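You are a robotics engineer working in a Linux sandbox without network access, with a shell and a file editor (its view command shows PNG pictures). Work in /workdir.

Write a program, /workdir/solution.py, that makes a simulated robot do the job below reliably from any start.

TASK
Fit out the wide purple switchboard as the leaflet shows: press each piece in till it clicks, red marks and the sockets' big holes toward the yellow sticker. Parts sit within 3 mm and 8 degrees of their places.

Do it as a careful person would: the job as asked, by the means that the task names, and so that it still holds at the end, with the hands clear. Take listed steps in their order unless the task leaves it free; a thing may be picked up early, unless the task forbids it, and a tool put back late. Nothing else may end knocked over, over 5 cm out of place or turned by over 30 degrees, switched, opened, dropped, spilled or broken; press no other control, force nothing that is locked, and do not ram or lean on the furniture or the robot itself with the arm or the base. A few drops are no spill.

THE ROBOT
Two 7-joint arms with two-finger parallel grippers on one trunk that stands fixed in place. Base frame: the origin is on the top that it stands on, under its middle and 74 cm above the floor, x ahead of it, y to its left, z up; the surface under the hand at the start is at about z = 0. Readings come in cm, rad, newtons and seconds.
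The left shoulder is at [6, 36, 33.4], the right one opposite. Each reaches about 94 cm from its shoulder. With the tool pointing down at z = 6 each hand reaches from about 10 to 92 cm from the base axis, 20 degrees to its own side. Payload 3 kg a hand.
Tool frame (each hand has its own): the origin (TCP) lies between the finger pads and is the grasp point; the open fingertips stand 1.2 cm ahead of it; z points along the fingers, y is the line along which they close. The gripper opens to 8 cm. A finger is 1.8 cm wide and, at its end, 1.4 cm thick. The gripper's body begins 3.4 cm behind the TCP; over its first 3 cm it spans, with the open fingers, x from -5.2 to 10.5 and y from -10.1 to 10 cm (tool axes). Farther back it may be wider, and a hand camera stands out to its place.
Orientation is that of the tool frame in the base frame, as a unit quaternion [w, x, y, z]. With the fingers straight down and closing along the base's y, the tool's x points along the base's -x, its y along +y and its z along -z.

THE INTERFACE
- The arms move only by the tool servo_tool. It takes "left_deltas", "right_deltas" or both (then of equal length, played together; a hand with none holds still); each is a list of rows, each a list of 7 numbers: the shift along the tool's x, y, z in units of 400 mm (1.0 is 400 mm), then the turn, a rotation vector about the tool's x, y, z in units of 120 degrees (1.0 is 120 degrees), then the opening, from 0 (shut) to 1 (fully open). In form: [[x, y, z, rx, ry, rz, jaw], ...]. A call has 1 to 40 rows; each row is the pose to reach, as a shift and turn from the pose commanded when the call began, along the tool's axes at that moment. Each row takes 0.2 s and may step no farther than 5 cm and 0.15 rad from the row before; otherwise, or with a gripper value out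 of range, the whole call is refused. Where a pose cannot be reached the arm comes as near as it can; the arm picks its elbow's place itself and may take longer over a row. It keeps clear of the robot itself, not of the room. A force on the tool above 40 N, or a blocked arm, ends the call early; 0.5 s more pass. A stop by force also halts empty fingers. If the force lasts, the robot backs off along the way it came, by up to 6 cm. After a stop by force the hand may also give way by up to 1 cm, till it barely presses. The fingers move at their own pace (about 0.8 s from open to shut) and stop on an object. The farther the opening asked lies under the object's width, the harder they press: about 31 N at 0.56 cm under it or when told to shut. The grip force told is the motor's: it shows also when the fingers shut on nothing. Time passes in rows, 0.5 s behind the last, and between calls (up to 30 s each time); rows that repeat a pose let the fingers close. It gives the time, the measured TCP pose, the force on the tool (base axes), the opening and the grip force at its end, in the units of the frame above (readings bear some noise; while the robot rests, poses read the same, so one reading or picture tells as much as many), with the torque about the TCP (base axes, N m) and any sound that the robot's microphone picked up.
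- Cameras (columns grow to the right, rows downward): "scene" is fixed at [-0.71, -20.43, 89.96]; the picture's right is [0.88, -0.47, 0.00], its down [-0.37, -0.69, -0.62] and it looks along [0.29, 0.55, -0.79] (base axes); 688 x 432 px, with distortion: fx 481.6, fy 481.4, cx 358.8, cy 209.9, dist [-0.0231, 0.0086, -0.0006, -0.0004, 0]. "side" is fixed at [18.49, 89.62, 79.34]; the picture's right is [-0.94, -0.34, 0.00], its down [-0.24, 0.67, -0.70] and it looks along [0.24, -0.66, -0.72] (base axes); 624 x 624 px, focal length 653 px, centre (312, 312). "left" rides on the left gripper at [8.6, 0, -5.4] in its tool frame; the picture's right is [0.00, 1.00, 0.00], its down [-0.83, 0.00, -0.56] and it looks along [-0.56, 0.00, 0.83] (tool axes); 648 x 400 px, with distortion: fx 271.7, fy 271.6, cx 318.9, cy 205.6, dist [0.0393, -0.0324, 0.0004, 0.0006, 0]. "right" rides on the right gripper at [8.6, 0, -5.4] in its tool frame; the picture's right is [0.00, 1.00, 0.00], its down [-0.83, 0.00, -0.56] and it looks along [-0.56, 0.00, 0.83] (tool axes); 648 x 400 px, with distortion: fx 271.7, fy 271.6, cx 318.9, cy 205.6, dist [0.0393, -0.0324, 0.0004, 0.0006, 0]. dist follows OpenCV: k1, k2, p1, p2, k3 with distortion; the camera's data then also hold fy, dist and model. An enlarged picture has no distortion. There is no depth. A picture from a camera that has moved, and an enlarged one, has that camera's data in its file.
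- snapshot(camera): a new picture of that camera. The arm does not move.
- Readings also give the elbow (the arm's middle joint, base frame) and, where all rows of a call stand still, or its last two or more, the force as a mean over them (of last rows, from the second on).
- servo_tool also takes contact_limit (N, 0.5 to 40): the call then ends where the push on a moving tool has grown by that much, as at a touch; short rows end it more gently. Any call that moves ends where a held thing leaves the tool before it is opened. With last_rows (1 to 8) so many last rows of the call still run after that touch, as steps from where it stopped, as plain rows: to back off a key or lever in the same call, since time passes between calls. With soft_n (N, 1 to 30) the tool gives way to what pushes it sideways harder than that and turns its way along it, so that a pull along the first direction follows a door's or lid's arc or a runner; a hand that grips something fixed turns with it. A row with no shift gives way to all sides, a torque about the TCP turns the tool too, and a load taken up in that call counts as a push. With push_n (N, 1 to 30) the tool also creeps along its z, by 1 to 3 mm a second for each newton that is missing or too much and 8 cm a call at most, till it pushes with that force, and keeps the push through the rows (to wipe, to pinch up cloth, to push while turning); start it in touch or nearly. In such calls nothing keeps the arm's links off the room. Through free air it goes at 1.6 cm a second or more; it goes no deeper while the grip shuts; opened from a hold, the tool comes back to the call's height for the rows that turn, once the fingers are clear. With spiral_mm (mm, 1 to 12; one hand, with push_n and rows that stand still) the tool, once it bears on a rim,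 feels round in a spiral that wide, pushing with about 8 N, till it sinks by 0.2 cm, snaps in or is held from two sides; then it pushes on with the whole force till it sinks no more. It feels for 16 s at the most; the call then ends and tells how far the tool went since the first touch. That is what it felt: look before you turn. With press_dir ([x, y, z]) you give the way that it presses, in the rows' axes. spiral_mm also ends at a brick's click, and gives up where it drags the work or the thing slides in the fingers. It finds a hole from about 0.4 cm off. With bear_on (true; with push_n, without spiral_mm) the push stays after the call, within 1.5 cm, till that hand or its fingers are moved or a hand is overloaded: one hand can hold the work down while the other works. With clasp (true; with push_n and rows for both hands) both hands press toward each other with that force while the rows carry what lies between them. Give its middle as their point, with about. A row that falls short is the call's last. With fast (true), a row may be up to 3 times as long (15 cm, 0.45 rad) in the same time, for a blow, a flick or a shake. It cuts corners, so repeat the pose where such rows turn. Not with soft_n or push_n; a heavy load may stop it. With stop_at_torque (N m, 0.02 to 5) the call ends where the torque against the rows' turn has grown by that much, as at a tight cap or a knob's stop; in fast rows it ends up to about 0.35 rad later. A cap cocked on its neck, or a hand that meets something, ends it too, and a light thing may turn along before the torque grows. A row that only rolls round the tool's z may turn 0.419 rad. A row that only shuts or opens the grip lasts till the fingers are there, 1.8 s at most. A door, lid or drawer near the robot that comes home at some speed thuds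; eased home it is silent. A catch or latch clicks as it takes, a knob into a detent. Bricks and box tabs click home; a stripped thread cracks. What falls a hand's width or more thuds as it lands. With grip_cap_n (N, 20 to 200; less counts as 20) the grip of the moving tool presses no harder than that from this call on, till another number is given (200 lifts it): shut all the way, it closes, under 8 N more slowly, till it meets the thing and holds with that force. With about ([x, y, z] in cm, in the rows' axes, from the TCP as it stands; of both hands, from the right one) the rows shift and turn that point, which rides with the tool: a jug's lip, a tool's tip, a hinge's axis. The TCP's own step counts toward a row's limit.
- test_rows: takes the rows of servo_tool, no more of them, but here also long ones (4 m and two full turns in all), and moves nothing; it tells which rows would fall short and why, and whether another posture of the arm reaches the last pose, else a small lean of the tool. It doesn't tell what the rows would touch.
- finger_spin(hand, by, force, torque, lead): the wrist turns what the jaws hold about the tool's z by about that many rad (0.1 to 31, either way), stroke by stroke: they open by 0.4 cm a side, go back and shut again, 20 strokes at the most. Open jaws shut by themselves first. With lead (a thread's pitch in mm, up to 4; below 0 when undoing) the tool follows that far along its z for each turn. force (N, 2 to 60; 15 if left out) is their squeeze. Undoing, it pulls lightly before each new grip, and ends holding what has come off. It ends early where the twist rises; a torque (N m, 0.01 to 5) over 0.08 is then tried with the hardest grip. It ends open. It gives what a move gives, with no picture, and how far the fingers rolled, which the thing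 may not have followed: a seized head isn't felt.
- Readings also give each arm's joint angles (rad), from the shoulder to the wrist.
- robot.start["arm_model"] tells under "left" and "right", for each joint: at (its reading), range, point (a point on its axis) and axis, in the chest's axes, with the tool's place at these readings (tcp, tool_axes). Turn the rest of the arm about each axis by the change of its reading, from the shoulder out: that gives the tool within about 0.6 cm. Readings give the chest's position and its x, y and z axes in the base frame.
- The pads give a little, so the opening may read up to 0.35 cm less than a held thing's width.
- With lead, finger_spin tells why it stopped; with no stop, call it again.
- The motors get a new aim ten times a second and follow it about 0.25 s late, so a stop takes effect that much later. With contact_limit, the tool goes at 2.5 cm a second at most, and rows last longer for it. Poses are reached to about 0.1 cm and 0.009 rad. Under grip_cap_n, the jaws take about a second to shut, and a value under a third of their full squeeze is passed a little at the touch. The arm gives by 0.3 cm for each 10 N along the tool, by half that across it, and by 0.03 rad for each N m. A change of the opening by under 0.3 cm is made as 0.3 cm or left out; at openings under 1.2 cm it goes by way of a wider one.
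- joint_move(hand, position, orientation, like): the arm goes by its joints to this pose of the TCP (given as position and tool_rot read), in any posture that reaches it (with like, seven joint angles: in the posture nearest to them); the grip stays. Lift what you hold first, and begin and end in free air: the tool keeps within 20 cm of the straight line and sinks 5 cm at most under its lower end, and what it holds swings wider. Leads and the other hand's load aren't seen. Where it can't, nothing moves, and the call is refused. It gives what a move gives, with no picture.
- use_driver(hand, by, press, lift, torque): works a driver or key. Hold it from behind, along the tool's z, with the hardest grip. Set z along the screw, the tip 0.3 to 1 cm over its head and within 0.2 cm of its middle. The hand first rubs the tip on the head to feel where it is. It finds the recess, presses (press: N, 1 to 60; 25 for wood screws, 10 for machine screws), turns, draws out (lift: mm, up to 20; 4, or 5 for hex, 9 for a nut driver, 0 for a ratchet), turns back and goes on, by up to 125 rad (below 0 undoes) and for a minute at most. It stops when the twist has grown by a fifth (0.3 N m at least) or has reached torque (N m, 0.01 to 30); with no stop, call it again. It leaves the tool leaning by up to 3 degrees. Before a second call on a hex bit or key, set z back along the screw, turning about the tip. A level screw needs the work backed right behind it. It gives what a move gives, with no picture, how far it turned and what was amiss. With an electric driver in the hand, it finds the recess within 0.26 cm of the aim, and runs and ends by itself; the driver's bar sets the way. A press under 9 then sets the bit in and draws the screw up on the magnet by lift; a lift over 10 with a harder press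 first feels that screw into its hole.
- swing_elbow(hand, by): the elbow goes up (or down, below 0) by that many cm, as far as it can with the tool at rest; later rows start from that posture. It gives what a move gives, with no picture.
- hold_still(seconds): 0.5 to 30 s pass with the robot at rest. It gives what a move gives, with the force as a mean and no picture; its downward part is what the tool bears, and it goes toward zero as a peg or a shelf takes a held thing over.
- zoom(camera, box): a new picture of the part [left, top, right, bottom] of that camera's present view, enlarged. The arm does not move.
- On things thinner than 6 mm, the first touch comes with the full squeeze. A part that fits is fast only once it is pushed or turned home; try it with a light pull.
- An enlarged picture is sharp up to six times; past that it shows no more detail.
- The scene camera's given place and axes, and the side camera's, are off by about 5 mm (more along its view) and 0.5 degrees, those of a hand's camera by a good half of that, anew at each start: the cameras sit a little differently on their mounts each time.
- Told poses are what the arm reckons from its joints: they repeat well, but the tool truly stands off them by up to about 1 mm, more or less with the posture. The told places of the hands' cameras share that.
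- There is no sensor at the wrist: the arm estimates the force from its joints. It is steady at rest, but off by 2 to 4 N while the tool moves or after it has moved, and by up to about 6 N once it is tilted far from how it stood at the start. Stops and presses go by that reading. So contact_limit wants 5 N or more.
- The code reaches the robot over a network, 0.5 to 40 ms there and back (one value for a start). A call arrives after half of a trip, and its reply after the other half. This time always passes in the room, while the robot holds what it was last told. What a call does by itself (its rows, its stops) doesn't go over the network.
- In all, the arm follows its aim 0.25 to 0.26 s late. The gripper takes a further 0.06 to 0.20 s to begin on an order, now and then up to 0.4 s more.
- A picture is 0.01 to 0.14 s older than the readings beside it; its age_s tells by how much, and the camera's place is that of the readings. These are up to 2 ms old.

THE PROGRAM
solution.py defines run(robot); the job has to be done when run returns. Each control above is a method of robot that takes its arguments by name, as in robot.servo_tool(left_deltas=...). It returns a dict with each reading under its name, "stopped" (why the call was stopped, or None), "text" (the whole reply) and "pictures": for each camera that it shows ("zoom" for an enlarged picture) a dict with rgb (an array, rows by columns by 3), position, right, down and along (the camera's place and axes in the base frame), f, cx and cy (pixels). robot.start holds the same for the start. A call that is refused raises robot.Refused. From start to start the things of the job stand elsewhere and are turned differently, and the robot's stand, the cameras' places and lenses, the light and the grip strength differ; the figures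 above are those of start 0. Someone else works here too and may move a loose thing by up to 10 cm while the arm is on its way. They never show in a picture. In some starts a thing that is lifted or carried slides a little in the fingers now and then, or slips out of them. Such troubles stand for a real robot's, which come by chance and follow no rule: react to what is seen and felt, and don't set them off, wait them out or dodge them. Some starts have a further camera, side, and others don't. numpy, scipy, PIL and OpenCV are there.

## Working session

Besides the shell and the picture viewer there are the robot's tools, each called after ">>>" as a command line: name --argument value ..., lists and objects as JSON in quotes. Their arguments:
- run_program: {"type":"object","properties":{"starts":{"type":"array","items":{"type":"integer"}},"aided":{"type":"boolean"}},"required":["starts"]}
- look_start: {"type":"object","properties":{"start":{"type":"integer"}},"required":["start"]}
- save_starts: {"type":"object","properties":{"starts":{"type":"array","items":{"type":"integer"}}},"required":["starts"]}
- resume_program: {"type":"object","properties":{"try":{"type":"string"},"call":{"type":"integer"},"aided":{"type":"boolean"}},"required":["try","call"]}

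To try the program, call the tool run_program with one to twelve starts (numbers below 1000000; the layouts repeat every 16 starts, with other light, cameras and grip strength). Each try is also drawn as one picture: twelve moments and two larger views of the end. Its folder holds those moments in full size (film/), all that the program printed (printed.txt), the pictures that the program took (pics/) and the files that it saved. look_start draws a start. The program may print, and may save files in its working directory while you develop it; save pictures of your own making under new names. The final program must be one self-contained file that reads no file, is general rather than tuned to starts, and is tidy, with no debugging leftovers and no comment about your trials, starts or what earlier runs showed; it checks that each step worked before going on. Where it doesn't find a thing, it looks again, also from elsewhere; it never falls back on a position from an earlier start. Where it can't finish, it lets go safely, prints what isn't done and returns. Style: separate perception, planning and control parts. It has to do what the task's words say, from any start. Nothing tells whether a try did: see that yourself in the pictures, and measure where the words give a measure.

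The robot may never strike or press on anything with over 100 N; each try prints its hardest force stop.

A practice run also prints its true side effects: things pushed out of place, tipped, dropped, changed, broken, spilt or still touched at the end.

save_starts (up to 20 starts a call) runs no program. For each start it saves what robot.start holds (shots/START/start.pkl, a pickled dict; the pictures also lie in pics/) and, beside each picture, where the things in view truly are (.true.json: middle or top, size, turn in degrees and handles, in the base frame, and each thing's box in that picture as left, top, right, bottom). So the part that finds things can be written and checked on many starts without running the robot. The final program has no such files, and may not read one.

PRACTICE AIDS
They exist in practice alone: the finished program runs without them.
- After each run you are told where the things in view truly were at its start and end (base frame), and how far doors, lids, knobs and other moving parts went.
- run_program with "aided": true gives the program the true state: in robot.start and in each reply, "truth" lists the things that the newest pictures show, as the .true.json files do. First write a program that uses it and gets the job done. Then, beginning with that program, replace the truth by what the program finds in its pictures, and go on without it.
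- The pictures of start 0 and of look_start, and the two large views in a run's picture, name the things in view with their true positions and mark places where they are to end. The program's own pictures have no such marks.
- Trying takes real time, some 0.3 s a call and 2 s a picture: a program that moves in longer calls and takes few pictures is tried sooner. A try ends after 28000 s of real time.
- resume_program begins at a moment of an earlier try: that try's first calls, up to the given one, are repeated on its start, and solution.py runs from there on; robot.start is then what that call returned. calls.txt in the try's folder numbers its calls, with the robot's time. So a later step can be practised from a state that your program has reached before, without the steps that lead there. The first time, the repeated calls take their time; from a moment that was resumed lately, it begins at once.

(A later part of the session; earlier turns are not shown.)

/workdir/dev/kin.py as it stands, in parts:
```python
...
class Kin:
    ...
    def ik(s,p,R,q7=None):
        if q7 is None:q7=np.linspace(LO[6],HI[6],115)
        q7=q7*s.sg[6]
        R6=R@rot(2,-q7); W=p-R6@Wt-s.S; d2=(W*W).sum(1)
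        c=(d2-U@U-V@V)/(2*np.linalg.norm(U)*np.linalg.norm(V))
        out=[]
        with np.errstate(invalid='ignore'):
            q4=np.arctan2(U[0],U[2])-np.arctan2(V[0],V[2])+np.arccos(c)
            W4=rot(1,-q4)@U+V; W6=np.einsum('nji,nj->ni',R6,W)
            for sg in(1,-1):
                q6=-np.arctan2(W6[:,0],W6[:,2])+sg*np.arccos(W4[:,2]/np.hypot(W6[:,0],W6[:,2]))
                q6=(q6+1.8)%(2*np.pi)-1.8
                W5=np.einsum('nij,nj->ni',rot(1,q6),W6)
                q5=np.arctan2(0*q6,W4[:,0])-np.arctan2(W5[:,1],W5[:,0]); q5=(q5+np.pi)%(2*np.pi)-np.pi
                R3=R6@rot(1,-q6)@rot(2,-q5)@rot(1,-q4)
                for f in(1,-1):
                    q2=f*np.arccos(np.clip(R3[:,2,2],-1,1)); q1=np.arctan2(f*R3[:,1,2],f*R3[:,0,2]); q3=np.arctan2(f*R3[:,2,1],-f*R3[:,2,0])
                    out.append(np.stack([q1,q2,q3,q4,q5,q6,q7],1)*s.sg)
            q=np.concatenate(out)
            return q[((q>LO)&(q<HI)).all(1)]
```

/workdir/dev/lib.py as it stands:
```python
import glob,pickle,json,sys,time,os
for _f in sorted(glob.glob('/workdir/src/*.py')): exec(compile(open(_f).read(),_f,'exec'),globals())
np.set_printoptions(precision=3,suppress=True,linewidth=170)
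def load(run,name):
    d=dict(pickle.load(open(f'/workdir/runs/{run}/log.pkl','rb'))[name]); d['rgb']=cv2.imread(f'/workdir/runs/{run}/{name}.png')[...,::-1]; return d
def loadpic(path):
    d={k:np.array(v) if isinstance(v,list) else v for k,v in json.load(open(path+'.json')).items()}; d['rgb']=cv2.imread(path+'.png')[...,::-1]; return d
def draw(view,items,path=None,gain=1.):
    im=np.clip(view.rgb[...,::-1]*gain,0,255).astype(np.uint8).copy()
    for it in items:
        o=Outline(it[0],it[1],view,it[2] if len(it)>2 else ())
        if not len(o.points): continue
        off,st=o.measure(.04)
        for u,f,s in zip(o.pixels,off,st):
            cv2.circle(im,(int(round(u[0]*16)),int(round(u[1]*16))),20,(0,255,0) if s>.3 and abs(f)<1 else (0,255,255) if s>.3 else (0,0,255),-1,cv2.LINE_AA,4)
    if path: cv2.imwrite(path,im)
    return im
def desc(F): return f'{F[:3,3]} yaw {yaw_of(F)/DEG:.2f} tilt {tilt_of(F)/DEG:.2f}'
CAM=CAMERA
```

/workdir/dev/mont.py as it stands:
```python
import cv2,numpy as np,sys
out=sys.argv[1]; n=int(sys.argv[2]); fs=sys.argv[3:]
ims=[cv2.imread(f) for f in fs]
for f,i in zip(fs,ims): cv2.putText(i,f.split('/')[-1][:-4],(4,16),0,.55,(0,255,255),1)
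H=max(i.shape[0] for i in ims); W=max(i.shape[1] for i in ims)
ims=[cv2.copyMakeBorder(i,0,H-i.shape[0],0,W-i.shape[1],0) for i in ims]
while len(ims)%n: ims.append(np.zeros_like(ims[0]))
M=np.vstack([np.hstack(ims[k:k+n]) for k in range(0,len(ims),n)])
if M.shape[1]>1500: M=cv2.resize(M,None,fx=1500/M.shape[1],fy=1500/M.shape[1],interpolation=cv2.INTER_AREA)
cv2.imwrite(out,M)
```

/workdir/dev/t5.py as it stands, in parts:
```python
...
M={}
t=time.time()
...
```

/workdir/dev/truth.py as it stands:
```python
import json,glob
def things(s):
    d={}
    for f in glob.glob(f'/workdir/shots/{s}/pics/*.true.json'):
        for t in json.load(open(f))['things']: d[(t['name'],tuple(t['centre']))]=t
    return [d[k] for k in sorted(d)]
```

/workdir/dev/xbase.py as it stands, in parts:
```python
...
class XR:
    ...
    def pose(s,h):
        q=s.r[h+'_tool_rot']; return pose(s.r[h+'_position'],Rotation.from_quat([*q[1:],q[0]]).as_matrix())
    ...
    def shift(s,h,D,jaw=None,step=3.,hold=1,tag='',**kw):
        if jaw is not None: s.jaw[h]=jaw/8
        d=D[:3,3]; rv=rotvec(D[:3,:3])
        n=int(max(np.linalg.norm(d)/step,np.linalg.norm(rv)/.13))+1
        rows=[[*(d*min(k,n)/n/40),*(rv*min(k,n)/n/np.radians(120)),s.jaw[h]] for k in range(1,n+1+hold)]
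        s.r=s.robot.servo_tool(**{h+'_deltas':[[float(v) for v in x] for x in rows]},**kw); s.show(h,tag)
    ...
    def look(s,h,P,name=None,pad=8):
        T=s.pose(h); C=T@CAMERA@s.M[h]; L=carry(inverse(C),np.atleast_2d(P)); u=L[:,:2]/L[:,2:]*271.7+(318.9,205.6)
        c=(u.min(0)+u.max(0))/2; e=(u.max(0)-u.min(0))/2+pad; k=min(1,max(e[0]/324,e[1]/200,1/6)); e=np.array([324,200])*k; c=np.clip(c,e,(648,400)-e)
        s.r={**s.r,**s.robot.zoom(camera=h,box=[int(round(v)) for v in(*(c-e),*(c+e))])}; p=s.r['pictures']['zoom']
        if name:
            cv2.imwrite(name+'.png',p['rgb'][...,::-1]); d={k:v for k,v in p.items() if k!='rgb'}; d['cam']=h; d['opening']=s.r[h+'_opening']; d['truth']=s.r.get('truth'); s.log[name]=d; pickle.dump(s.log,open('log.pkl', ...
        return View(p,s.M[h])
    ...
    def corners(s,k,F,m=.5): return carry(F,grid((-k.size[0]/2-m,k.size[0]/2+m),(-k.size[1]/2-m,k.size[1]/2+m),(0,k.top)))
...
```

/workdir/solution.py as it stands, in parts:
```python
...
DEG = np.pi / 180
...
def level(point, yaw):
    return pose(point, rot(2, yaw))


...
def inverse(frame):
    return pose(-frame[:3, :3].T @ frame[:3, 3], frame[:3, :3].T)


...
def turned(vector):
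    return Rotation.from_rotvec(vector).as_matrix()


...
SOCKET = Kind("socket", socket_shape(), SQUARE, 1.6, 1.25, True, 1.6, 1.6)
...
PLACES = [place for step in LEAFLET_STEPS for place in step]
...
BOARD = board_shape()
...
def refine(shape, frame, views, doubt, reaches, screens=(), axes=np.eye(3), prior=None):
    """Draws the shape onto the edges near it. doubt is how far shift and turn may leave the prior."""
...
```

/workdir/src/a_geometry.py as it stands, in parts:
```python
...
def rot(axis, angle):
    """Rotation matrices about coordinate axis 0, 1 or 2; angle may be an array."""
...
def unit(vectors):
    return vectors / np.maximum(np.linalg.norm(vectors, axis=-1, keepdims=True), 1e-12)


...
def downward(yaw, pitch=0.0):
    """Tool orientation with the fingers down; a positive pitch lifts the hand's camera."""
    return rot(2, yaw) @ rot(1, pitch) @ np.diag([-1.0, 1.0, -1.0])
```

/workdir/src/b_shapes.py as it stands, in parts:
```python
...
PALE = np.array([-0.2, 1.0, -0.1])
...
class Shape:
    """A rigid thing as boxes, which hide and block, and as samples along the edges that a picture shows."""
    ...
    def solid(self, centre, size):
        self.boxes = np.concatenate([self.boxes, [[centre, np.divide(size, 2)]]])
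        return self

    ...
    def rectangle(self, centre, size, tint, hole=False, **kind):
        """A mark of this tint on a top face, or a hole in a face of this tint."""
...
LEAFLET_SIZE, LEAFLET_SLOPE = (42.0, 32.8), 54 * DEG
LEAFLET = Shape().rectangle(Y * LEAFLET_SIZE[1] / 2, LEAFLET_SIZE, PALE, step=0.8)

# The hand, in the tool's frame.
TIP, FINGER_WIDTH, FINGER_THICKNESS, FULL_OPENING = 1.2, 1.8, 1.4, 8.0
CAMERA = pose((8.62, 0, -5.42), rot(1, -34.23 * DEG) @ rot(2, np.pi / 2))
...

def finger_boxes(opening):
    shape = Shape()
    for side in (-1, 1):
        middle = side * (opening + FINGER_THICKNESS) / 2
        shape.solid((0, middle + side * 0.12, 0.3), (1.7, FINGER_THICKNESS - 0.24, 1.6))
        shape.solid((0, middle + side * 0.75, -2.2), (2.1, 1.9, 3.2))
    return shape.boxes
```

```bash
cd /workdir; cat runs/009_start0/printed.txt | grep -v "^up\|^near" | sed 's/ right t/ t/; s/ T \[[^]]*\]//; s/board \[[^]]*\] yaw [^ ]* tilt [^ ]*//' | cut -c1-260
```

```text
 t 1.6 [37.96, 8.04, 21.99] F [0.7, -1.2, 0.5] open 8.0 0.1 None []
calib [0.122 0.148 0.261] [-0.005  0.007 -0.101] 1.0 102.0
 t 6.0 [36.7, 4.75, 9.98] F [-1.1, -1.8, 1.9] open 7.2 0.0 None []
so [36.706  4.871 -0.097] yaw 31.67 tilt 0.14 0.9954545454545455
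 t 7.6 [36.73, 4.8, 1.87] F [-0.9, 0.0, -0.3] open 7.2 0.1 None []
grip t 9.2 [36.71, 4.8, 1.94] F [-1.6, -1.2, 0.2] open 5.51 31.0 None []
 t 10.9 [36.67, 4.81, 13.94] F [-1.1, -1.7, 0.5] open 5.5 31.1 None []
 t 15.2 [40.56, 23.85, 9.49] F [-1.4, -3.4, 0.8] open 5.5 30.9 None []
so0 hand 0.74  1.0 39 ERR [-0.072  0.069  3.783] [-0.035 -0.075  0.585]
align t 16.5 [40.54, 23.79, 9.48] F [-1.0, -1.5, -0.8] open 5.5 30.7 None []
so1 hand 0.71  1.0 40 ERR [0.016 0.028 3.778] [ 0.105 -0.067 -0.269]
align t 17.8 [40.45, 23.8, 9.47] F [-1.1, -1.4, 0.2] open 5.5 30.1 None []
so2 hand 0.71  1.0 39 ERR [-0.015 -0.065  3.763] [ 0.174  0.032 -0.258]
son0 hand 0.77  0.95 29 ERR [ 0.268 -0.03   1.641] [-0.421  0.067  0.155]
DOWN (0.3, 0) t 21.3 [40.52, 23.57, 6.91] F [-0.2, -1.7, 2.9] open 5.5 30.5 stopped in row 8 (right hand): the force on the tool changed by as much as was asked; the commanded pose now lies on the row's line, as far along as the tool got ["stopped in row 8 (ri
sod0 hand 0.85  0.91 20 ERR [0.217 0.021 1.228] [-0.138 -0.153  0.012]
son1 hand 0.82  0.97 30 ERR [0.205 0.027 1.673] [-0.24  -0.119  0.051]
DOWN (0.2, 0) t 25.7 [40.54, 23.59, 6.92] F [-0.8, -1.9, 1.4] open 5.5 30.4 stopped in row 6 (right hand): the force on the tool changed by as much as was asked; the commanded pose now lies on the row's line, as far along as the tool got ["stopped in row 6 (ri
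sod1 hand 0.85  0.9 20 ERR [0.195 0.035 1.226] [-0.267 -0.261  0.01 ]
son2 hand 0.8  0.97 29 ERR [ 0.08  -0.01   1.676] [-0.057  0.223  0.03 ]
DOWN (0.1, 0) t 30.4 [40.5, 23.72, 6.37] F [-0.8, -0.9, 0.4] open 5.5 30.2 None []
sod2 hand 0.91  0.81 25 ERR [0.034 0.    0.684] [0.012 0.326 0.107]
son3 hand 0.84  0.9 18 ERR [-0.002 -0.213  1.607] [0.212 0.063 0.077]
DOWN (0, -0.2) t 34.9 [40.29, 23.81, 6.93] F [-0.5, -1.4, 0.7] open 5.5 30.6 stopped in row 7 (right hand): the force on the tool changed by as much as was asked; the commanded pose now lies on the row's line, as far along as the tool got ["stopped in row 7 (r
sod3 hand 0.87  0.88 18 ERR [-0.035 -0.201  1.24 ] [-0.006 -0.032  0.059]
son4 hand 0.79  1.0 29 ERR [-0.011 -0.045  1.684] [ 0.07  -0.069  0.068]
DOWN (0, -0.1) t 39.6 [40.42, 23.78, 6.4] F [0.2, -0.3, 1.9] open 5.5 30.6 None []
sod4 hand 0.87  0.84 24 ERR [-0.017 -0.022  0.72 ] [ 0.531 -0.01   0.059]
son5 hand 0.82  0.98 30 ERR [-0.003  0.015  1.651] [-0.379  0.1   -0.459]
DOWN (0, 0) t 44.2 [40.43, 23.72, 6.34] F [-0.2, -1.1, -0.3] open 5.5 30.8 None []
sod5 hand 0.9  0.67 24 ERR [ 0.028 -0.006  0.67 ] [ 0.058  0.271 -0.413]
release t 45.5 [40.43, 23.73, 6.34] F [-0.8, -2.0, -0.1] open 6.5 0.1 None []
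 t 46.6 [40.41, 23.72, 11.28] F [-2.3, -1.8, -1.1] open 6.5 0.1 None []
 t 48.3 [40.54, 23.86, 8.29] F [-1.0, -1.3, -0.4] open 1.61 0.1 None []
PRESS 10 t 52.1 [40.52, 23.84, 6.73] F [-1.5, -1.0, 0.4] open 1.61 0.1 stopped in row 16 (right hand): the force on the tool changed by as much as was asked; the commanded pose now lies on the row's line, as far along as the tool got ["stopped in row 16 (right
   above seat 0.270685314269385
PRESS 15 t 53.3 [40.53, 23.86, 6.73] F [-2.2, -1.7, 0.5] open 1.61 0.0 stopped in row 3 (right hand): the force on the tool changed by as much as was asked; the commanded pose now lies on the row's line, as far along as the tool got ["stopped in row 3 (right h
   above seat 0.270685314269385
PRESS 20 t 54.5 [40.54, 23.88, 6.73] F [-1.1, -2.0, 0.8] open 1.61 0.0 stopped in row 3 (right hand): the force on the tool changed by as much as was asked; the commanded pose now lies on the row's line, as far along as the tool got ["stopped in row 3 (right h
   above seat 0.270685314269385
PRESS 25 t 55.6 [40.56, 23.85, 6.73] F [-1.5, -0.2, 0.0] open 1.61 0.0 stopped in row 3 (right hand): the force on the tool changed by as much as was asked; the commanded pose now lies on the row's line, as far along as the tool got ["stopped in row 3 (right h
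   above seat 0.270685314269385
PRESS 30 t 56.9 [40.57, 23.88, 6.73] F [-1.4, 0.1, 0.9] open 1.62 0.0 stopped in row 4 (right hand): the force on the tool changed by as much as was asked; the commanded pose now lies on the row's line, as far along as the tool got ["stopped in row 4 (right ha
   above seat 0.270685314269385
 t 58.2 [40.55, 23.81, 13.68] F [-1.1, -2.0, -2.1] open 1.61 0.1 None []
seated [0.025 0.001 0.152] 1.0
 t 59.1 [40.52, 23.78, 17.69] F [-1.3, -1.3, -0.7] open 1.61 0.0 None []
 t 63.2 [45.18, -4.36, 10.13] F [-1.3, -0.5, 1.1] open 7.42 0.0 None []
fh [45.231 -4.398 -0.069] yaw -70.55 tilt 0.17 0.9504075265924136
 t 64.8 [45.24, -4.39, 2.06] F [-1.2, -0.8, 0.4] open 7.42 0.0 None []
grip t 66.1 [45.22, -4.42, 2.05] F [-1.2, -1.3, 1.5] open 5.76 31.0 None []
 t 67.8 [45.22, -4.42, 14.05] F [-1.5, -2.3, -2.1] open 5.76 31.1 None []
 t 70.3 [33.02, 15.26, 9.55] F [-1.5, -2.2, 0.0] open 5.76 31.0 None []
fh0 hand 0.8  0.99 33 ERR [-0.086 -0.002  3.867] [-0.291 -0.14   0.148]
align t 71.6 [33.07, 15.12, 9.54] F [0.0, -0.2, -0.2] open 5.76 31.4 None []
fh1 hand 0.8  0.99 32 ERR [0.043 0.055 3.844] [-0.389 -0.195 -0.282]
align t 72.8 [32.97, 15.15, 9.52] F [-2.1, -1.6, -0.2] open 5.76 31.0 None []
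fh2 hand 0.81  0.99 32 ERR [ 0.009 -0.014  3.846] [ 0.415  0.126 -0.548]
fhn0 hand 0.86  0.94 30 ERR [0.162 0.051 1.777] [0.248 0.107 0.452]
DOWN (0.2, 0) t 76.4 [33.0, 14.98, 6.41] F [-0.9, -0.2, -1.2] open 5.76 31.8 None []
fhd0 hand 0.73  0.88 22 ERR [ 0.034 -0.01   0.732] [0.293 0.094 0.284]
fhn1 hand 0.88  0.96 32 ERR [-0.108  0.012  1.734] [-0.328 -0.027  0.243]
DOWN (-0.1, 0) t 81.1 [32.97, 15.1, 6.4] F [-0.5, -1.0, 1.6] open 5.76 31.1 None []
fhd1 hand 0.74  0.87 21 ERR [-0.017 -0.048  0.714] [-0.267  0.015  0.273]
fhn2 hand 0.87  0.86 29 ERR [-0.007  0.147  1.751] [-0.119  0.408 -0.152]
DOWN (0, 0.1) t 85.4 [33.21, 15.09, 7.04] F [-2.5, -2.1, 1.7] open 5.76 30.9 stopped in row 6 (right hand): the force on the tool changed by as much as was asked; the commanded pose now lies on the row's line, as far along as the tool got ["stopped in row 6 (r
fhd2 hand 0.81  0.89 20 ERR [-0.013  0.213  1.349] [ 0.525  0.018 -0.151]
fhn3 hand 0.84  0.95 31 ERR [0.006 0.033 1.792] [-0.205 -0.367 -0.457]
DOWN (0, 0) t 90.1 [33.05, 15.08, 6.43] F [-0.8, -0.6, 1.4] open 5.76 30.7 None []
fhd3 hand 0.71  0.87 20 ERR [0.019 0.03  0.776] [-0.134 -0.293 -0.32 ]
release t 91.4 [33.05, 15.08, 6.43] F [-0.6, -0.6, 1.6] open 6.76 0.0 None []
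 t 92.5 [33.04, 15.04, 11.45] F [-1.5, -0.8, -1.8] open 6.76 0.1 None []
 t 94.2 [33.02, 15.11, 8.21] F [-1.1, -1.0, 0.3] open 2.66 0.1 None []
PRESS 10 t 97.6 [33.05, 15.12, 6.58] F [-1.9, -0.5, 2.4] open 2.66 0.0 stopped in row 14 (right hand): the force on the tool changed by as much as was asked; the commanded pose now lies on the row's line, as far along as the tool got ["stopped in row 14 (right
   above seat 0.15841092494934905
PRESS 15 t 98.7 [33.06, 15.12, 6.59] F [-1.2, -0.2, 1.4] open 2.66 0.2 stopped in row 3 (right hand): the force on the tool changed by as much as was asked; the commanded pose now lies on the row's line, as far along as the tool got ["stopped in row 3 (right h
   above seat 0.16841092494934884
PRESS 20 t 99.8 [33.02, 15.15, 6.59] F [-1.7, -0.2, 1.9] open 2.66 0.1 stopped in row 3 (right hand): the force on the tool changed by as much as was asked; the commanded pose now lies on the row's line, as far along as the tool got ["stopped in row 3 (right h
   above seat 0.16841092494934884
PRESS 25 t 100.8 [33.03, 15.15, 6.59] F [-0.3, -0.5, 1.5] open 2.66 0.0 stopped in row 3 (right hand): the force on the tool changed by as much as was asked; the commanded pose now lies on the row's line, as far along as the tool got ["stopped in row 3 (right 
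   above seat 0.16841092494934884
PRESS 30 t 101.9 [33.03, 15.15, 6.58] F [-0.7, -1.5, 1.1] open 2.66 0.0 stopped in row 3 (right hand): the force on the tool changed by as much as was asked; the commanded pose now lies on the row's line, as far along as the tool got ["stopped in row 3 (right 
   above seat 0.15841092494934905
 t 103.2 [32.97, 15.11, 13.61] F [0.3, 1.6, -1.5] open 2.66 0.2 None []
seated [0.004 0.012 0.015] 1.0
 t 104.2 [32.95, 15.1, 17.56] F [-0.2, -1.9, 0.1] open 2.66 0.0 None []
```

```bash
cd /workdir; grep -i -c "click\|sound\|micro\|heard" runs/009_start0/printed.txt; grep -o "board \[[^]]*\] yaw [^ ]*" runs/009_start0/printed.txt | tr '\n' ';'; tail -5 runs/009_start0/calls.txt; cd runs/009_start0; python3 /workdir/dev/mont.py /tmp/m.png 3 so2_h.png so2_b.png so_rest.png so_end.png fh2_b.png fh_rest.png
```

```text
0
board [37.633 25.795  4.935] yaw -93.07;board [37.67  25.799  4.941] yaw -93.06;board [37.658 25.8    4.934] yaw -93.10;board [37.649 25.799  4.937] yaw -93.08;board [37.661 25.798  4.938] yaw -93.07;board [37.649 25.794  4.945] yaw -93.06;board [37.651 25.78   4.936] yaw -93.04;board [37.649 25.794  4.944] yaw -93.03;board [37.651 25.78   4.923] yaw -93.09;board [37.657 25.758  4.928] yaw -93.10;board [37.664 25.758  4.939] yaw -93.08;board [37.649 25.749  4.943] yaw -93.11;board [37.569 25.771  4.925] yaw -93.07;board [37.565 25.76   4.928] yaw -93.08;board [37.575 25.784  4.918] yaw -93.09;board [37.593 25.765  4.91 ] yaw -93.13;board [37.622 25.758  4.932] yaw -93.17;board [37.594 25.742  4.905] yaw -93.19;board [37.595 25.749  4.94 ] yaw -93.14;board [37.566 25.632  4.917] yaw -92.88;board [37.566 25.592  4.927] yaw -92.88;board [37.555 25.697  4.896] yaw -92.91;board [37.569 25.676  4.918] yaw -92.96;board [37.575 25.663  4.888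] yaw -93.04;board [37.517 25.671  4.934] yaw -92.82;board [37.553 25.708  4.875] yaw -92.90;127 100.8 s servo_tool
128 101.9 s servo_tool
129 103.2 s servo_tool
130 103.2 s zoom
131 104.2 s servo_tool
```

View /tmp/m.png

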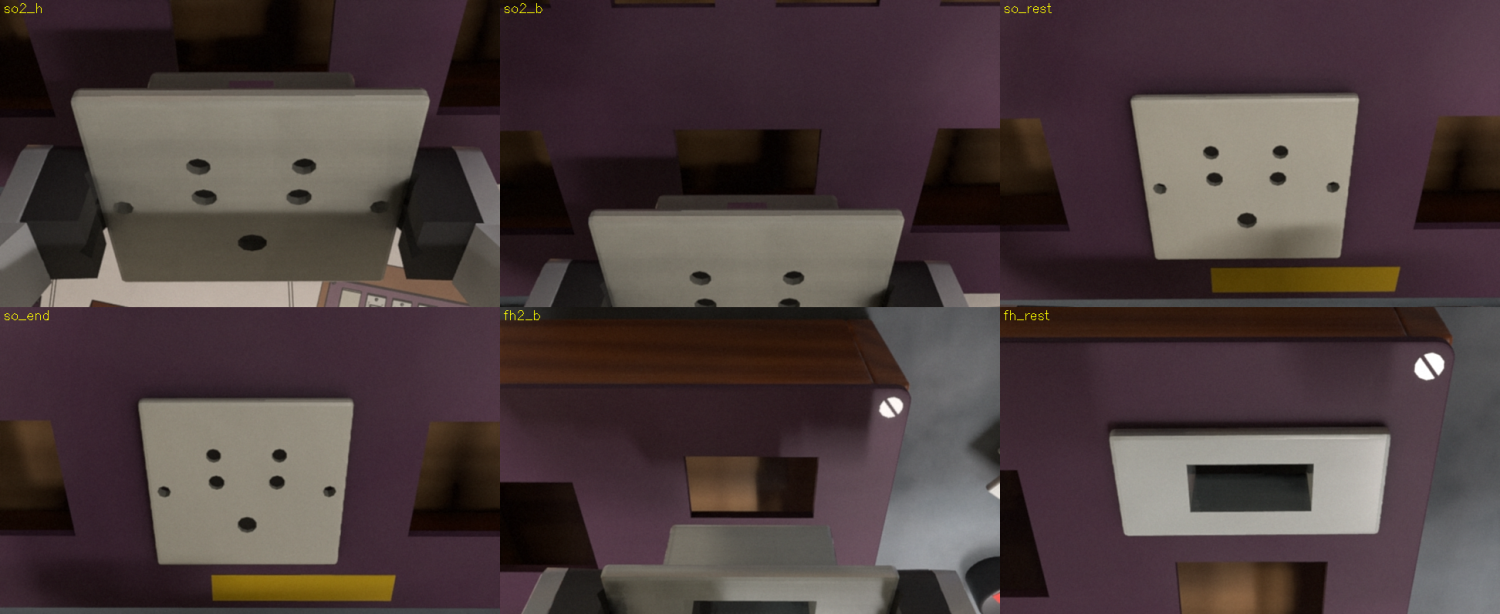

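```bash
cd /workdir; grep -n " 56.9 s\| 48.3 s" runs/009_start0/calls.txt; cat > /tmp/e2.py <<'E'

def run(robot):
    x=XR(robot); h='right'; x.M[h]=pose([.122,.148,.261],turned(np.array([0,0,-.1])*DEG)); B=level((37.595,25.75,4.93),-93.14*DEG); pl=PLACES[1]; k=SOCKET
    for F in (12,16,20,24,28):
        x.shift(h,np.eye(4),hold=4,push_n=F,tag=f'push {F}'); print(x.r.keys())
        if 'click' in x.r['text']: print(x.r['text']); break
    x.shift(h,pose(-Z*7),hold=1)
    v=x.look(h,x.corners(k,B@pose(pl.point),1.5),'end')
    f=refine(k.shape,B@pose(pl.point),[v],[.2,.2,.5,.03,.03,.03],[.3,.15,.08,.04],[(B,BOARD.boxes)]); print('seated',(inverse(B@pose(pl.point))@f.frame)[:3,3],f.support)
E
cat src/[abc]_*.py dev/xbase.py /tmp/e2.py > solution.py
```

```text
67:67 48.3 s servo_tool
72:72 56.9 s servo_tool
```

>>> resume_program --try "009_start0" --call 72 --aided true

```text
start 0: the program ran to its end; ended at 66 s after 7 calls; force stops 1, the hardest at 40 N; side effects: none; picture: runs/010_start0/film.png
truly, at the start (base frame, cm): wide purple switchboard middle [37.7, 25.7, 2.5], turned -93.0 degrees; clip-in switch middle [21.5, 39.4, 1.1], turned 59.0 degrees; clip-in switch middle [47.3, 49.3, 1.1], turned -97.0 degrees; clip-in switch middle [23.5, 32.2, 1.1], turned 116.0 degrees; clip-in switch middle [15.0, 25.2, 1.1], turned -74.0 degrees; clip-in switch middle [34.8, 48.4, 1.1], turned -159.0 degrees; clip-in blank middle [59.0, 53.4, 0.9], turned -113.0 degrees; neon indicator middle [21.4, 17.1, 1.1], turned 142.0 degrees; clip-in socket middle [25.5, 2.1, 0.8], turned 50.0 degrees; clip-in socket middle [36.7, 4.8, 0.8], turned 32.0 degrees; fan regulator middle [10.4, 9.7, 2.0], turned 147.0 degrees; fuse holder middle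 [45.2, -4.4, 0.9], turned 110.0 degrees; regulator knob middle [21.8, 25.5, 0.9], turned -139.0 degrees; blue fuse middle [23.3, 11.0, 1.4], turned -75.0 degrees; switchboard leaflet middle [61.9, 24.5, 13.3], turned -90.0 degrees; yellow lamp dome middle [44.0, -15.0, 2.9], turned -90.0 degrees
truly, at the end (base frame, cm): wide purple switchboard middle [37.6, 25.8, 2.5], turned -93.0 degrees; clip-in switch middle [21.5, 39.4, 1.1], turned 59.0 degrees; clip-in switch middle [47.3, 49.3, 1.1], turned -97.0 degrees; clip-in switch middle [23.5, 32.2, 1.1], turned 116.0 degrees; clip-in switch middle [15.0, 25.2, 1.1], turned -74.0 degrees; clip-in switch middle [34.8, 48.4, 1.1], turned -159.0 degrees; clip-in blank middle [59.0, 53.4, 0.9], turned -113.0 degrees; neon indicator middle [21.4, 17.1, 1.1], turned 142.0 degrees; clip-in socket middle [25.5, 2.1, 0.8], turned 50.0 degrees; clip-in socket middle [40.5, 23.8, 4.6], turned -93.0 degrees; fan regulator middle [10.4, 9.7, 2.0], turned 147.0 degrees; fuse holder middle [45.2, -4.4, 0.9], turned 110.0 degrees; regulator knob middle [21.8, 25.5, 0.9], turned -139.0 degrees; blue fuse middle [23.3, 11.0, 1.4], turned -75.0 degrees; switchboard leaflet middle [61.9, 24.5, 13.3], turned -90.0 degrees; long side middle [50.0, 66.0, 2.0], turned -2.0 degrees
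e tool's z of", 'chest position', 'chest axes', 'truth', 'pictures'])
push 20 right t 61.4 [40.61, 23.91, 6.66] F [-5.3, -7.8, 20.9] T [-0.03, 0.02, 0.0] open 1.61 0.0 None []
dict_keys(['stopped', 'text', 'time', 'left_position', 'left_tool_rot', 'left_wrist_force', 'left_mean force', 'left_wrist_torque', 'left_opening', 'left_gripper_force', 'left_joint angles', 'left_elbow', 'right_position', 'right_tool_rot', 'right_wrist_force', 'right_mean force', 'right_wrist_torque', 'right_opening', 'right_gripper_force', 'right_joint angles', 'right_elbow', "right joints allow a turn about the tool's z of", 'chest position', 'chest axes', 'truth', 'pictures'])
push 24 right t 62.8 [40.59, 23.9, 6.68] F [-0.7, -0.3, 0.3] T [0.2, -0.12, 0.1] open 1.61 0.0 stopped in row 5 (right hand): the force on the tool passed its limit at 40 N (the readings are from after the stop); the commanded pose is now the measured one ['heard: snap', 'stops so far: 1, the hardest at 40 N', 'stopped in row 5 (right hand): the force on the tool passed its limit at 40 N (the readings are from after the stop); the commanded pose is now the measured one']
dict_keys(['stopped', 'text', 'time', 'left_position', 'left_tool_rot', 'left_wrist_force', 'left_mean force', 'left_wrist_torque', 'left_opening', 'left_gripper_force', 'left_joint angles', 'left_elbow', 'right_position', 'right_tool_rot', 'right_wrist_force', 'right_mean force', 'right_wrist_torque', 'right_opening', 'right_gripper_force', 'right_joint angles', 'right_elbow', "right joints allow a turn about the tool's z of", 'chest position', 'chest axes', 'heard', 'stops so far', 'stopped in row 5 (right hand)', 'truth', 'pictures'])
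push 28 right t 64.3 [40.59, 24.02, 6.57] F [-7.7, -12.9, 29.0] T [0.09, 0.01, 0.11] open 1.72 3.2 None ['stops so far: 1, the hardest at 40 N']
dict_keys(['stopped', 'text', 'time', 'left_position', 'left_tool_rot', 'left_wrist_force', 'left_mean force', 'left_wrist_torque', 'left_opening', 'left_gripper_force', 'left_joint angles', 'left_elbow', 'right_position', 'right_tool_rot', 'right_wrist_force', 'right_mean force', 'right_wrist_torque', 'right_opening', 'right_gripper_force', 'right_joint angles', 'right_elbow', "right joints allow a turn about the tool's z of", 'chest position', 'chest axes', 'stops so far', 'truth', 'pictures'])
 right t 65.6 [40.55, 23.9, 12.09] F [0.0, -0.5, 0.5] T [0.25, -0.17, -0.05] open 1.61 0.1 None ['stops so far: 1, the hardest at 40 N']
seated [-0.061  0.031 -0.024] 1.0
```

```bash
cd /workdir/dev; python3 - <<'E'
import pickle
d=pickle.load(open('../shots/3/start.pkl','rb'))
for h in('left','right'):
    print(h,d['arm_model'][h])
from truth import things
for s in range(16):
    d=pickle.load(open(f'../shots/{s}/start.pkl','rb'))
    T=things(s); L=[t for t in T if 'leaflet' in t['name']]; B=[t for t in T if 'switchboard' in t['name'] and 'leaflet' not in t['name']]
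    print(s,d['left_position'],d['right_position'],[(t['centre'][:2],t['yaw']) for t in L+B],[(t['name'],t['centre']) for t in T if not any(w in t['name'] for w in('clip-in','fuse','regulator','neon','switchboard'))][:3])
E
python3 - <<'E'
import cv2,numpy as np
ims=[cv2.resize(cv2.imread(f'/workdir/shots/{s}/pics/000_right.png'),(372,230),interpolation=cv2.INTER_AREA) for s in range(16)]
cv2.imwrite('/tmp/m.png',np.vstack([np.hstack(ims[i:i+4]) for i in range(0,16,4)]))
E
```

```text
left {'at': [0.03316, -0.18623, -0.01326, 2.252, -0.00279, 1.076, 0.02147], 'range': [[-2.86234, 2.86234], [-1.72788, 1.72788], [-2.86234, 2.86234], [0.10472, 3.03687], [-2.86234, 2.86234], [-0.57596, 3.12414], [-3.64774, 2.07694]], 'point': [[6.0, 36.0, 0.0], [6.0, 36.0, 0.0], [0.15, 36.19, 31.06], [8.26, 36.03, 32.58], [45.96, 35.25, 21.6], [45.96, 35.25, 21.6], [54.76, 35.06, 10.9]], 'axis': [[0.0, 0.0, -1.0], [0.0332, 0.9994, 0.0], [0.185, -0.0061, -0.9827], [0.0202, 0.9998, -0.0025], [-0.8797, 0.0189, 0.4751], [0.0215, 0.9998, 0.0], [0.0003, 0.0, 1.0]], 'slides': [False, False, False, False, False, False, False], 'tcp': [54.75, 35.06, 0.9], 'tool_axes': [[-1.0, 0.0001, 0.0003], [0.0001, 1.0, 0.0], [-0.0003, 0.0, -1.0]]}
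right {'at': [0.33685, 0.19059, 0.08919, 1.75458, -0.02042, 1.19817, 0.43057], 'range': [[-2.86234, 2.86234], [-1.72788, 1.72788], [-2.86234, 2.86234], [0.10472, 3.03687], [-2.86234, 2.86234], [-0.57596, 3.12414], [-3.64774, 2.07694]], 'point': [[6.0, -36.0, 0.0], [6.0, -36.0, 0.0], [11.65, -34.02, 31.03], [19.02, -30.66, 29.48], [54.3, -14.6, 23.15], [54.3, -14.6, 23.15], [62.29, -10.94, 12.44]], 'axis': [[0.0, 0.0, 1.0], [-0.3305, 0.9438, 0.0], [0.1787, 0.0626, 0.9819], [-0.4118, 0.9111, 0.0169], [0.8459, 0.389, -0.3648], [-0.4186, 0.9082, -0.0021], [0.0002, -0.0022, -1.0]], 'slides': [False, False, False, False, False, False, False], 'tcp': [62.3, -10.96, 2.44], 'tool_axes': [[-1.0, -0.0013, -0.0002], [-0.0013, 1.0, -0.0022], [0.0002, -0.0022, -1.0]]}
0 [44.69, 50.13, 35.58] [47.61, 9.33, 25.68] [([61.9, 24.5], -90.0), ([37.7, 25.7], -93.0)] [('yellow lamp dome', [44.0, -15.0, 2.9])]
1 [45.81, 49.24, 31.81] [54.1, 1.28, 25.41] [([54.9, 6.3], -89.0), ([33.3, 8.8], -86.0)] [('long side', [45.0, 51.0, 2.0])]
2 [19.2, 75.85, 33.8] [57.07, 6.07, 32.89] [([62.2, 34.0], -90.0), ([36.5, 34.5], -90.0)] [('yellow lamp dome', [44.0, -5.0, 2.9])]
3 [54.75, 35.05, 34.29] [62.31, -10.97, 35.83] [([61.9, 14.5], -90.0), ([35.8, 13.2], -89.0)] [('long side', [50.0, 56.0, 2.0])]
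4 [43.1, 35.72, 32.99] [58.16, -6.96, 30.39] [([56.9, 9.5], -90.0), ([31.5, 9.5], -90.0)] [('long side', [45.0, 51.0, 2.0])]
5 [41.83, 51.53, 36.23] [55.68, 5.33, 30.01] [([60.1, 19.5], -87.0), ([36.5, 19.5], -90.0)] [('long side', [50.0, 61.0, 2.0])]
6 [33.7, 49.16, 28.26] [55.47, 10.0, 33.51] [([61.9, 24.5], -90.0), ([37.7, 24.7], -91.0)] [('long side', [50.0, 66.0, 2.0])]
7 [51.01, 40.43, 34.18] [62.16, -3.93, 25.57] [([61.9, 14.5], -90.0), ([34.7, 13.4], -91.0)] [('long side', [50.0, 56.0, 2.0])]
8 [37.19, 52.13, 25.99] [55.36, 8.39, 33.91] [([61.9, 14.5], -90.0), ([35.4, 12.9], -90.0)] [('long side', [50.0, 56.0, 2.0])]
9 [53.19, 34.57, 32.01] [57.69, -10.0, 27.66] [([61.2, 6.1], -90.0), ([40.8, 10.9], -88.0)] [('long side', [50.0, 51.0, 2.0])]
10 [36.44, 49.11, 28.53] [60.98, 6.54, 33.78] [([61.9, 24.5], -90.0), ([36.5, 24.5], -90.0)] [('long side', [50.0, 66.0, 2.0])]
11 [56.0, 32.63, 33.66] [62.36, -17.03, 29.03] [([61.4, 11.5], -92.0), ([37.8, 7.7], -95.0)] [('yellow lamp dome', [44.0, -30.0, 2.9])]
12 [40.46, 56.28, 36.2] [56.19, 4.49, 26.77] [([56.9, 9.5], -90.0), ([31.3, 11.6], -94.0)] [('long side', [45.0, 57.5, 2.0])]
13 [51.64, 43.04, 26.77] [60.22, -7.37, 28.22] [([30.4, 10.4], -88.0)] [('long side', [45.0, 51.0, 2.0]), ('long side', [45.0, 57.5, 2.0])]
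14 [48.83, 31.91, 31.79] [47.99, -7.0, 26.11] [([56.9, 9.5], -90.0), ([31.5, 9.5], -90.0)] [('yellow lamp dome', [39.0, -30.0, 2.9])]
15 [47.6, 49.08, 34.31] [61.41, -0.76, 31.51] [([61.2, 14.9], -91.0), ([36.5, 14.5], -90.0)] [('long side', [50.0, 56.0, 2.0])]
```

View /tmp/m.png

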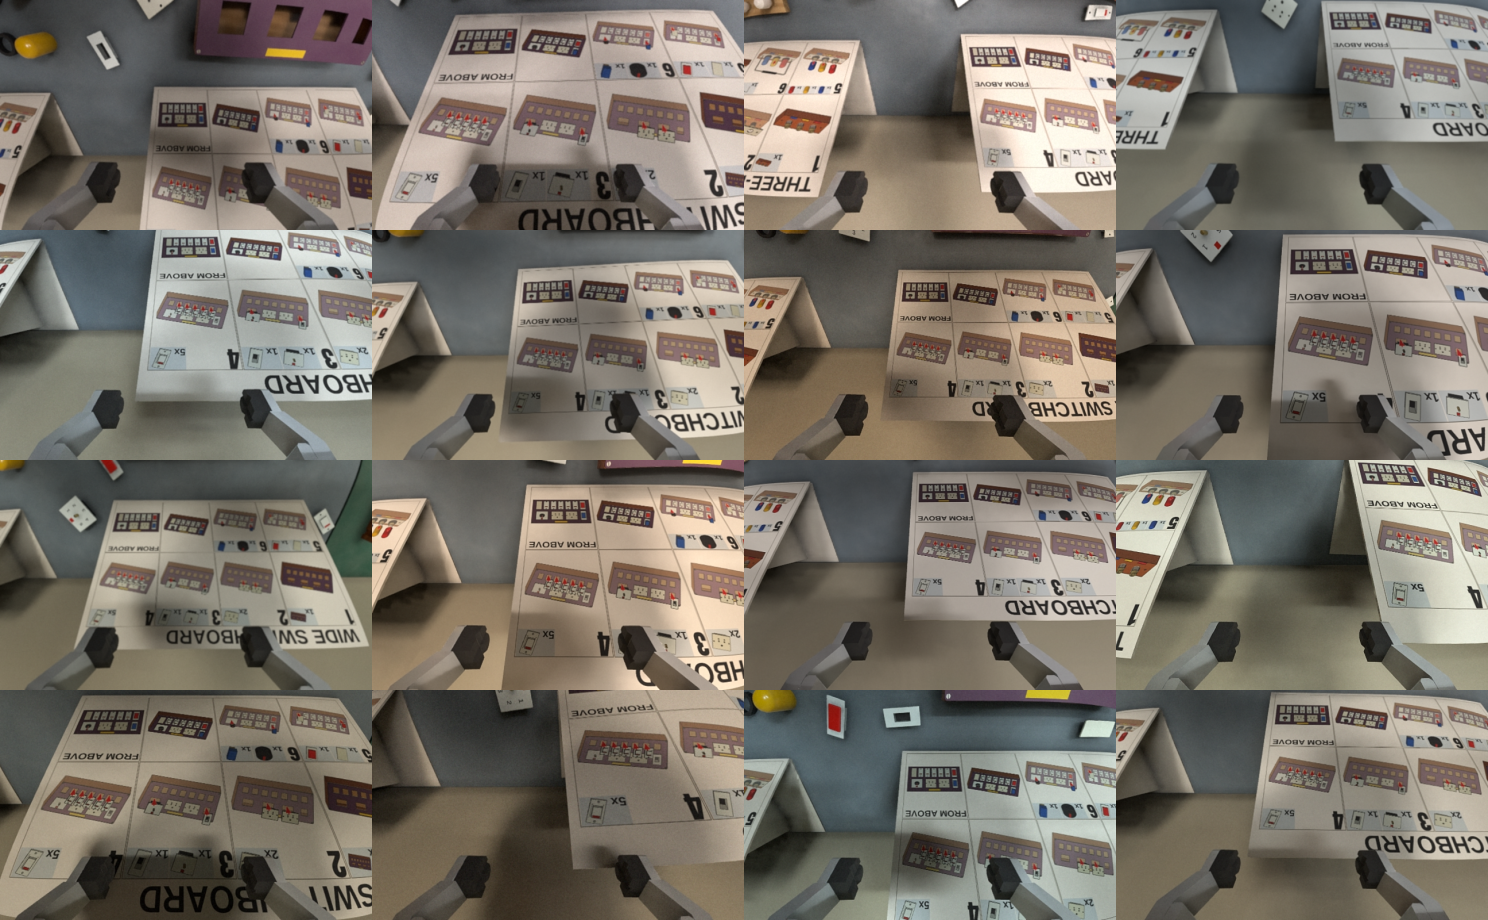

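```bash
cd /workdir; python3 - <<'E'
p='src/b_shapes.py'; s=open(p).read()
i=s.index("def finger_boxes")
s=s[:i]+'''def finger_boxes(opening):
    shape = Shape()
    for side in (-1, 1):
        middle = side * (opening + FINGER_THICKNESS) / 2
        shape.solid((0, middle + side * 0.1, 0.35), (FINGER_WIDTH, FINGER_THICKNESS - 0.2, 2 * (TIP - 0.35)))
        shape.solid((0, middle + side * 0.7, -2), (2.1, 1.8, 2.9))
    return shape.boxes


HAND_BOXES = (Shape().solid((0, 0, -5), (4.2, 20.4, 3.2)).solid((0, 0, -8.6), (6.4, 20.8, 4.4))
              .solid((8.8, 0, -6.9), (3.6, 3.4, 4.4)).solid((5, 0, -9.5), (8, 3.6, 3))
              .solid((-3.9, 0, -5.9), (2.7, 3.4, 4.2)).boxes)

# The arm stretched upward from its shoulder: the three spans between its joints, and balls that cover its links
# (link, x, y, z, radius). Link 0 is the foot.
UPPER_ARM, FOREARM, WRIST = np.array([[8.25, 0, 31.6], [-8.25, 0, 38.4], [-8.8, 0, 20.7]])
ARM_BALLS = np.array([
    (0, 0, 0, -30, 7.8), (0, 0, 0, -23, 6.8), (0, -8, 0, -29, 8.5),
    (1, 0, -8, 0, 5.8), (1, 0, -3, 0, 5.8), (1, 0, -2, -7, 5.8), (1, 0, 0, -12, 5.8), (1, 0, 0, -17, 5.8),
    (2, 0, 3, 0, 5.8), (2, 0, 8, 0, 5.8), (2, 0, 2, 7, 5.8), (2, 0, 0, 12, 5.8), (2, 0, 0, 17, 5.8),
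    (3, 0, 0, 21.6, 5.8), (3, 2, 1, 26, 5.5), (3, 8.2, 6, 31.6, 6.3), (3, 8.2, 2, 31.6, 6.3),
    (4, 8.2, -2, 31.6, 6.3), (4, 8.2, -6, 31.6, 6.3), (4, 0, 0, 41.1, 5.8), (4, 2, -1, 37, 5.5),
    (5, 0, 0, 47, 5.8), (5, 0, 4.5, 52, 5), (5, 0, 8, 57, 3.7), (5, 0, 9, 62, 3.7), (5, 0, 5, 70, 5.6), (5, 0, 8, 70, 5.2),
    (6, 0, 0, 70, 5.5), (6, -8.8, 0, 66, 5.2), (6, -8.8, 0, 71, 5), (7, -8.8, 0, 77, 4.8)])

# What stands fixed round the work: the top, the camera's mast, and the sides of the cell.
FIXTURES = (Shape().solid((0, 0, -10), (400, 400, 20)).solid((0, 0, 2), (9, 9, 4)).solid((0, 0, 6), (5, 5, 6))
            .solid((-2.5, 0, 9.7), (19, 5.5, 2)).solid((-4.5, 0, 25), (11, 5, 30)).solid((-12, 0, 70), (16, 5, 60))
            .solid((-15, -10, 92), (36, 28, 10)).solid((0, -110, 50), (400, 100, 200))
            .solid((0, 145, 50), (400, 100, 200)).solid((-80, 0, 50), (100, 400, 200)).boxes)
'''
s=s.replace("TIP, FINGER_WIDTH, FINGER_THICKNESS, FULL_OPENING = 1.2,","TIP, FINGER_WIDTH, FINGER_THICKNESS, FULL_OPENING = 1.3,")
s=s.replace("LEAFLET = Shape().rectangle(Y * LEAFLET_SIZE[1] / 2, LEAFLET_SIZE, PALE, step=0.8)","LEAFLET = Shape().rectangle(Y * LEAFLET_SIZE[1] / 2, LEAFLET_SIZE, PALE, step=0.8)\nLEAFLET.solid((0, LEAFLET_SIZE[1] / 2, -10), (*LEAFLET_SIZE, 20))")
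open(p,'w').write(s)
E
cat > src/f_reach.py <<'E'


# ======================================================================================================
# Planning: postures and the room that they need
# ======================================================================================================

class Solids:
    """Boxes in the base frame, from pairs of a frame (or many frames) and the boxes that ride on it."""

    def __init__(self, things):
        turns, centres, halves = [], [], []
        for frames, boxes in things:
            frames = np.reshape(frames, (-1, 4, 4))
            turns.append(np.repeat(frames[:, :3, :3], len(boxes), axis=0))
            centres.append((boxes[:, 0] @ frames[:, :3, :3].transpose(0, 2, 1) + frames[:, None, :3, 3]).reshape(-1, 3))
            halves.append(np.tile(boxes[:, 1], (len(frames), 1)))
        self.turns, self.centres, self.halves = map(np.concatenate, (turns, centres, halves))

    def distances(self, points):
        """From each point to each box; below zero inside it."""
        local = (points @ self.turns.transpose(1, 0, 2).reshape(3, -1)).reshape(*points.shape[:-1], -1, 3)
        beyond = abs(local - np.einsum("mi,mij->mj", self.centres, self.turns)) - self.halves
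        return np.linalg.norm(np.maximum(beyond, 0), axis=-1) + np.minimum(beyond.max(-1), 0)

    def gap(self, other, limit=4.0):
        """The least room between these boxes and the other's, by separating axes; limit at the most."""
        mine, theirs = np.nonzero(other.distances(self.centres) < np.linalg.norm(self.halves, axis=1)[:, None] + limit)
        if not len(mine):
            return limit
        a, b = self.turns[mine].transpose(0, 2, 1), other.turns[theirs].transpose(0, 2, 1)
        axes = unit(np.concatenate([a, b, np.cross(a[:, :, None], b[:, None]).reshape(-1, 9, 3)], axis=1))
        room = abs(axes @ (self.centres[mine] - other.centres[theirs])[..., None])
        for sides, halves in ((a, self.halves[mine]), (b, other.halves[theirs])):
            room -= abs(axes @ sides.transpose(0, 2, 1)) @ halves[..., None]
        room[np.linalg.norm(axes, axis=-1) < 0.5] = -np.inf
        return min(limit, room.max(1).min())


class Chain:
    """The kinematics of one arm. A posture is a row of seven joint angles."""

    def __init__(self, start, name):
        model = start["arm_model"][name]
        self.shoulder = np.array(start["chest position"]) + np.array(model["point"][1]) @ np.array(start["chest axes"])
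        self.low, self.high = np.array(model["range"]).T
        self.signs = np.where(np.arange(7) % 2, 1, np.sign(model["axis"][0][2]))
        self.link = ARM_BALLS[:, 0].astype(int)

    def forward(self, postures):
        """The tool's poses and the centres of the arm's balls."""
        angles = np.atleast_2d(postures) * self.signs
        turns = [rot(2, np.zeros(len(angles)))]
        for joint in range(7):
            turns.append(turns[-1] @ rot(1 if joint % 2 else 2, angles[:, joint]))
        elbow = turns[3] @ UPPER_ARM
        wrist = elbow + turns[4] @ FOREARM
        tool = wrist + turns[6] @ WRIST
        origins = [0 * elbow] * 4 + [elbow - turns[4] @ UPPER_ARM, wrist - turns[5] @ (UPPER_ARM + FOREARM),
                                     wrist - turns[6] @ (UPPER_ARM + FOREARM),
                                     tool - turns[7] @ (UPPER_ARM + FOREARM + WRIST)]
        balls = np.einsum("knij,kj->nki", np.array(turns)[self.link], ARM_BALLS[:, 1:4])
        tools = np.tile(np.eye(4), (len(angles), 1, 1))
        tools[:, :3, :3], tools[:, :3, 3] = turns[7], tool + self.shoulder
        return tools, balls + np.array(origins)[self.link].transpose(1, 0, 2) + self.shoulder

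    def postures(self, tool):
        """Postures that reach the pose, over the last joint's range in four branches; NaN where there is none."""
        q7 = np.linspace(self.low[6], self.high[6], 145) * self.signs[6]
        sixth = tool[:3, :3] @ rot(2, -q7)
        wrist = tool[:3, 3] - sixth @ WRIST - self.shoulder
        upper, fore = np.linalg.norm(UPPER_ARM), np.linalg.norm(FOREARM)
        found = []
        with np.errstate(invalid="ignore"):
            bend = np.arccos(((wrist ** 2).sum(1) - upper ** 2 - fore ** 2) / (2 * upper * fore))
            q4 = np.arctan2(*UPPER_ARM[::2]) - np.arctan2(*FOREARM[::2]) + bend
            in_fourth, in_sixth = rot(1, -q4) @ UPPER_ARM + FOREARM, np.einsum("nji,nj->ni", sixth, wrist)
            swing = np.arccos(in_fourth[:, 2] / np.hypot(in_sixth[:, 0], in_sixth[:, 2]))
            for wrist_side, shoulder_side in itertools.product((1, -1), (1, -1)):
                q6 = (wrist_side * swing - np.arctan2(in_sixth[:, 0], in_sixth[:, 2]) + 1.8) % (2 * np.pi) - 1.8
                in_fifth = np.einsum("nij,nj->ni", rot(1, q6), in_sixth) * np.sign(in_fourth[:, :1])
                q5 = -np.arctan2(in_fifth[:, 1], in_fifth[:, 0])
                third = shoulder_side * sixth @ rot(1, -q6) @ rot(2, -q5) @ rot(1, -q4)
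                q1, q3 = np.arctan2(third[:, 1, 2], third[:, 0, 2]), np.arctan2(third[:, 2, 1], -third[:, 2, 0])
                q2 = shoulder_side * np.arccos(np.clip(shoulder_side * third[:, 2, 2], -1, 1))
                found.append(np.stack([q1, q2, q3, q4, q5, q6, q7], 1) * self.signs)
        return np.concatenate(found)

    def slack(self, postures):
        """How far the postures keep from the joints' limits."""
        return np.nan_to_num(np.minimum(postures - self.low, self.high - postures).min(-1), nan=-1)

    def folded_up(self, twist):
        """A posture high above the work, pointing ahead; twist turns the shoulder's housings."""
        return np.array([twist, 0, -twist, 0.9, 0, 2.2, 0]) * self.signs
E
cd dev; cat > t6.py <<'E'
from lib import *
d=pickle.load(open('../shots/3/start.pkl','rb'))
for h in('left','right'):
    c=Chain(d,h); q=np.array(d[h+'_joint angles']); T,b=c.forward(q); print(T[0],d[h+'_position'],d[h+'_tool_rot'])
    t=time.time(); Q=c.postures(pose((30,10,3),downward(.4,.2))); print(time.time()-t); Q=Q[c.slack(Q)>0]; T,b=c.forward(Q); print(len(Q),abs(T-T[0]).max(),T[0])
    print(c.forward(c.folded_up(.8))[0])
E
python3 t6.py
```

```text
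[[-1.    -0.     0.001 54.765]
 [-0.     1.     0.    35.126]
 [-0.001  0.    -1.    34.393]
 [ 0.     0.     0.     1.   ]] [54.75, 35.05, 34.29] [0.0, 0.0, 1.0, 0.0]
0.0006427764892578125
109 3.197442310920451e-14 [[-0.903 -0.389 -0.183 30.   ]
 [-0.382  0.921 -0.077 10.   ]
 [ 0.199 -0.    -0.98   3.   ]
 [ 0.     0.     0.     1.   ]]
[[[-0.999 -0.     0.042 48.855]
  [ 0.     1.    -0.    36.02 ]
  [-0.042  0.    -0.999 75.036]
  [ 0.     0.     0.     1.   ]]]
[[ -1.     -0.001   0.002  62.333]
 [ -0.001   1.     -0.002 -10.941]
 [ -0.002  -0.002  -1.     35.922]
 [  0.      0.      0.      1.   ]] [62.31, -10.97, 35.83] [0.0, -0.001, 1.0, -0.001]
0.0005469322204589844
61 5.684341886080802e-14 [[-0.903 -0.389 -0.183 30.   ]
 [-0.382  0.921 -0.077 10.   ]
 [ 0.199 -0.    -0.98   3.   ]
 [ 0.     0.     0.     1.   ]]
[[[ -0.999  -0.      0.042  48.855]
  [  0.      1.     -0.    -35.98 ]
  [ -0.042   0.     -0.999  75.036]
  [  0.      0.      0.      1.   ]]]
```

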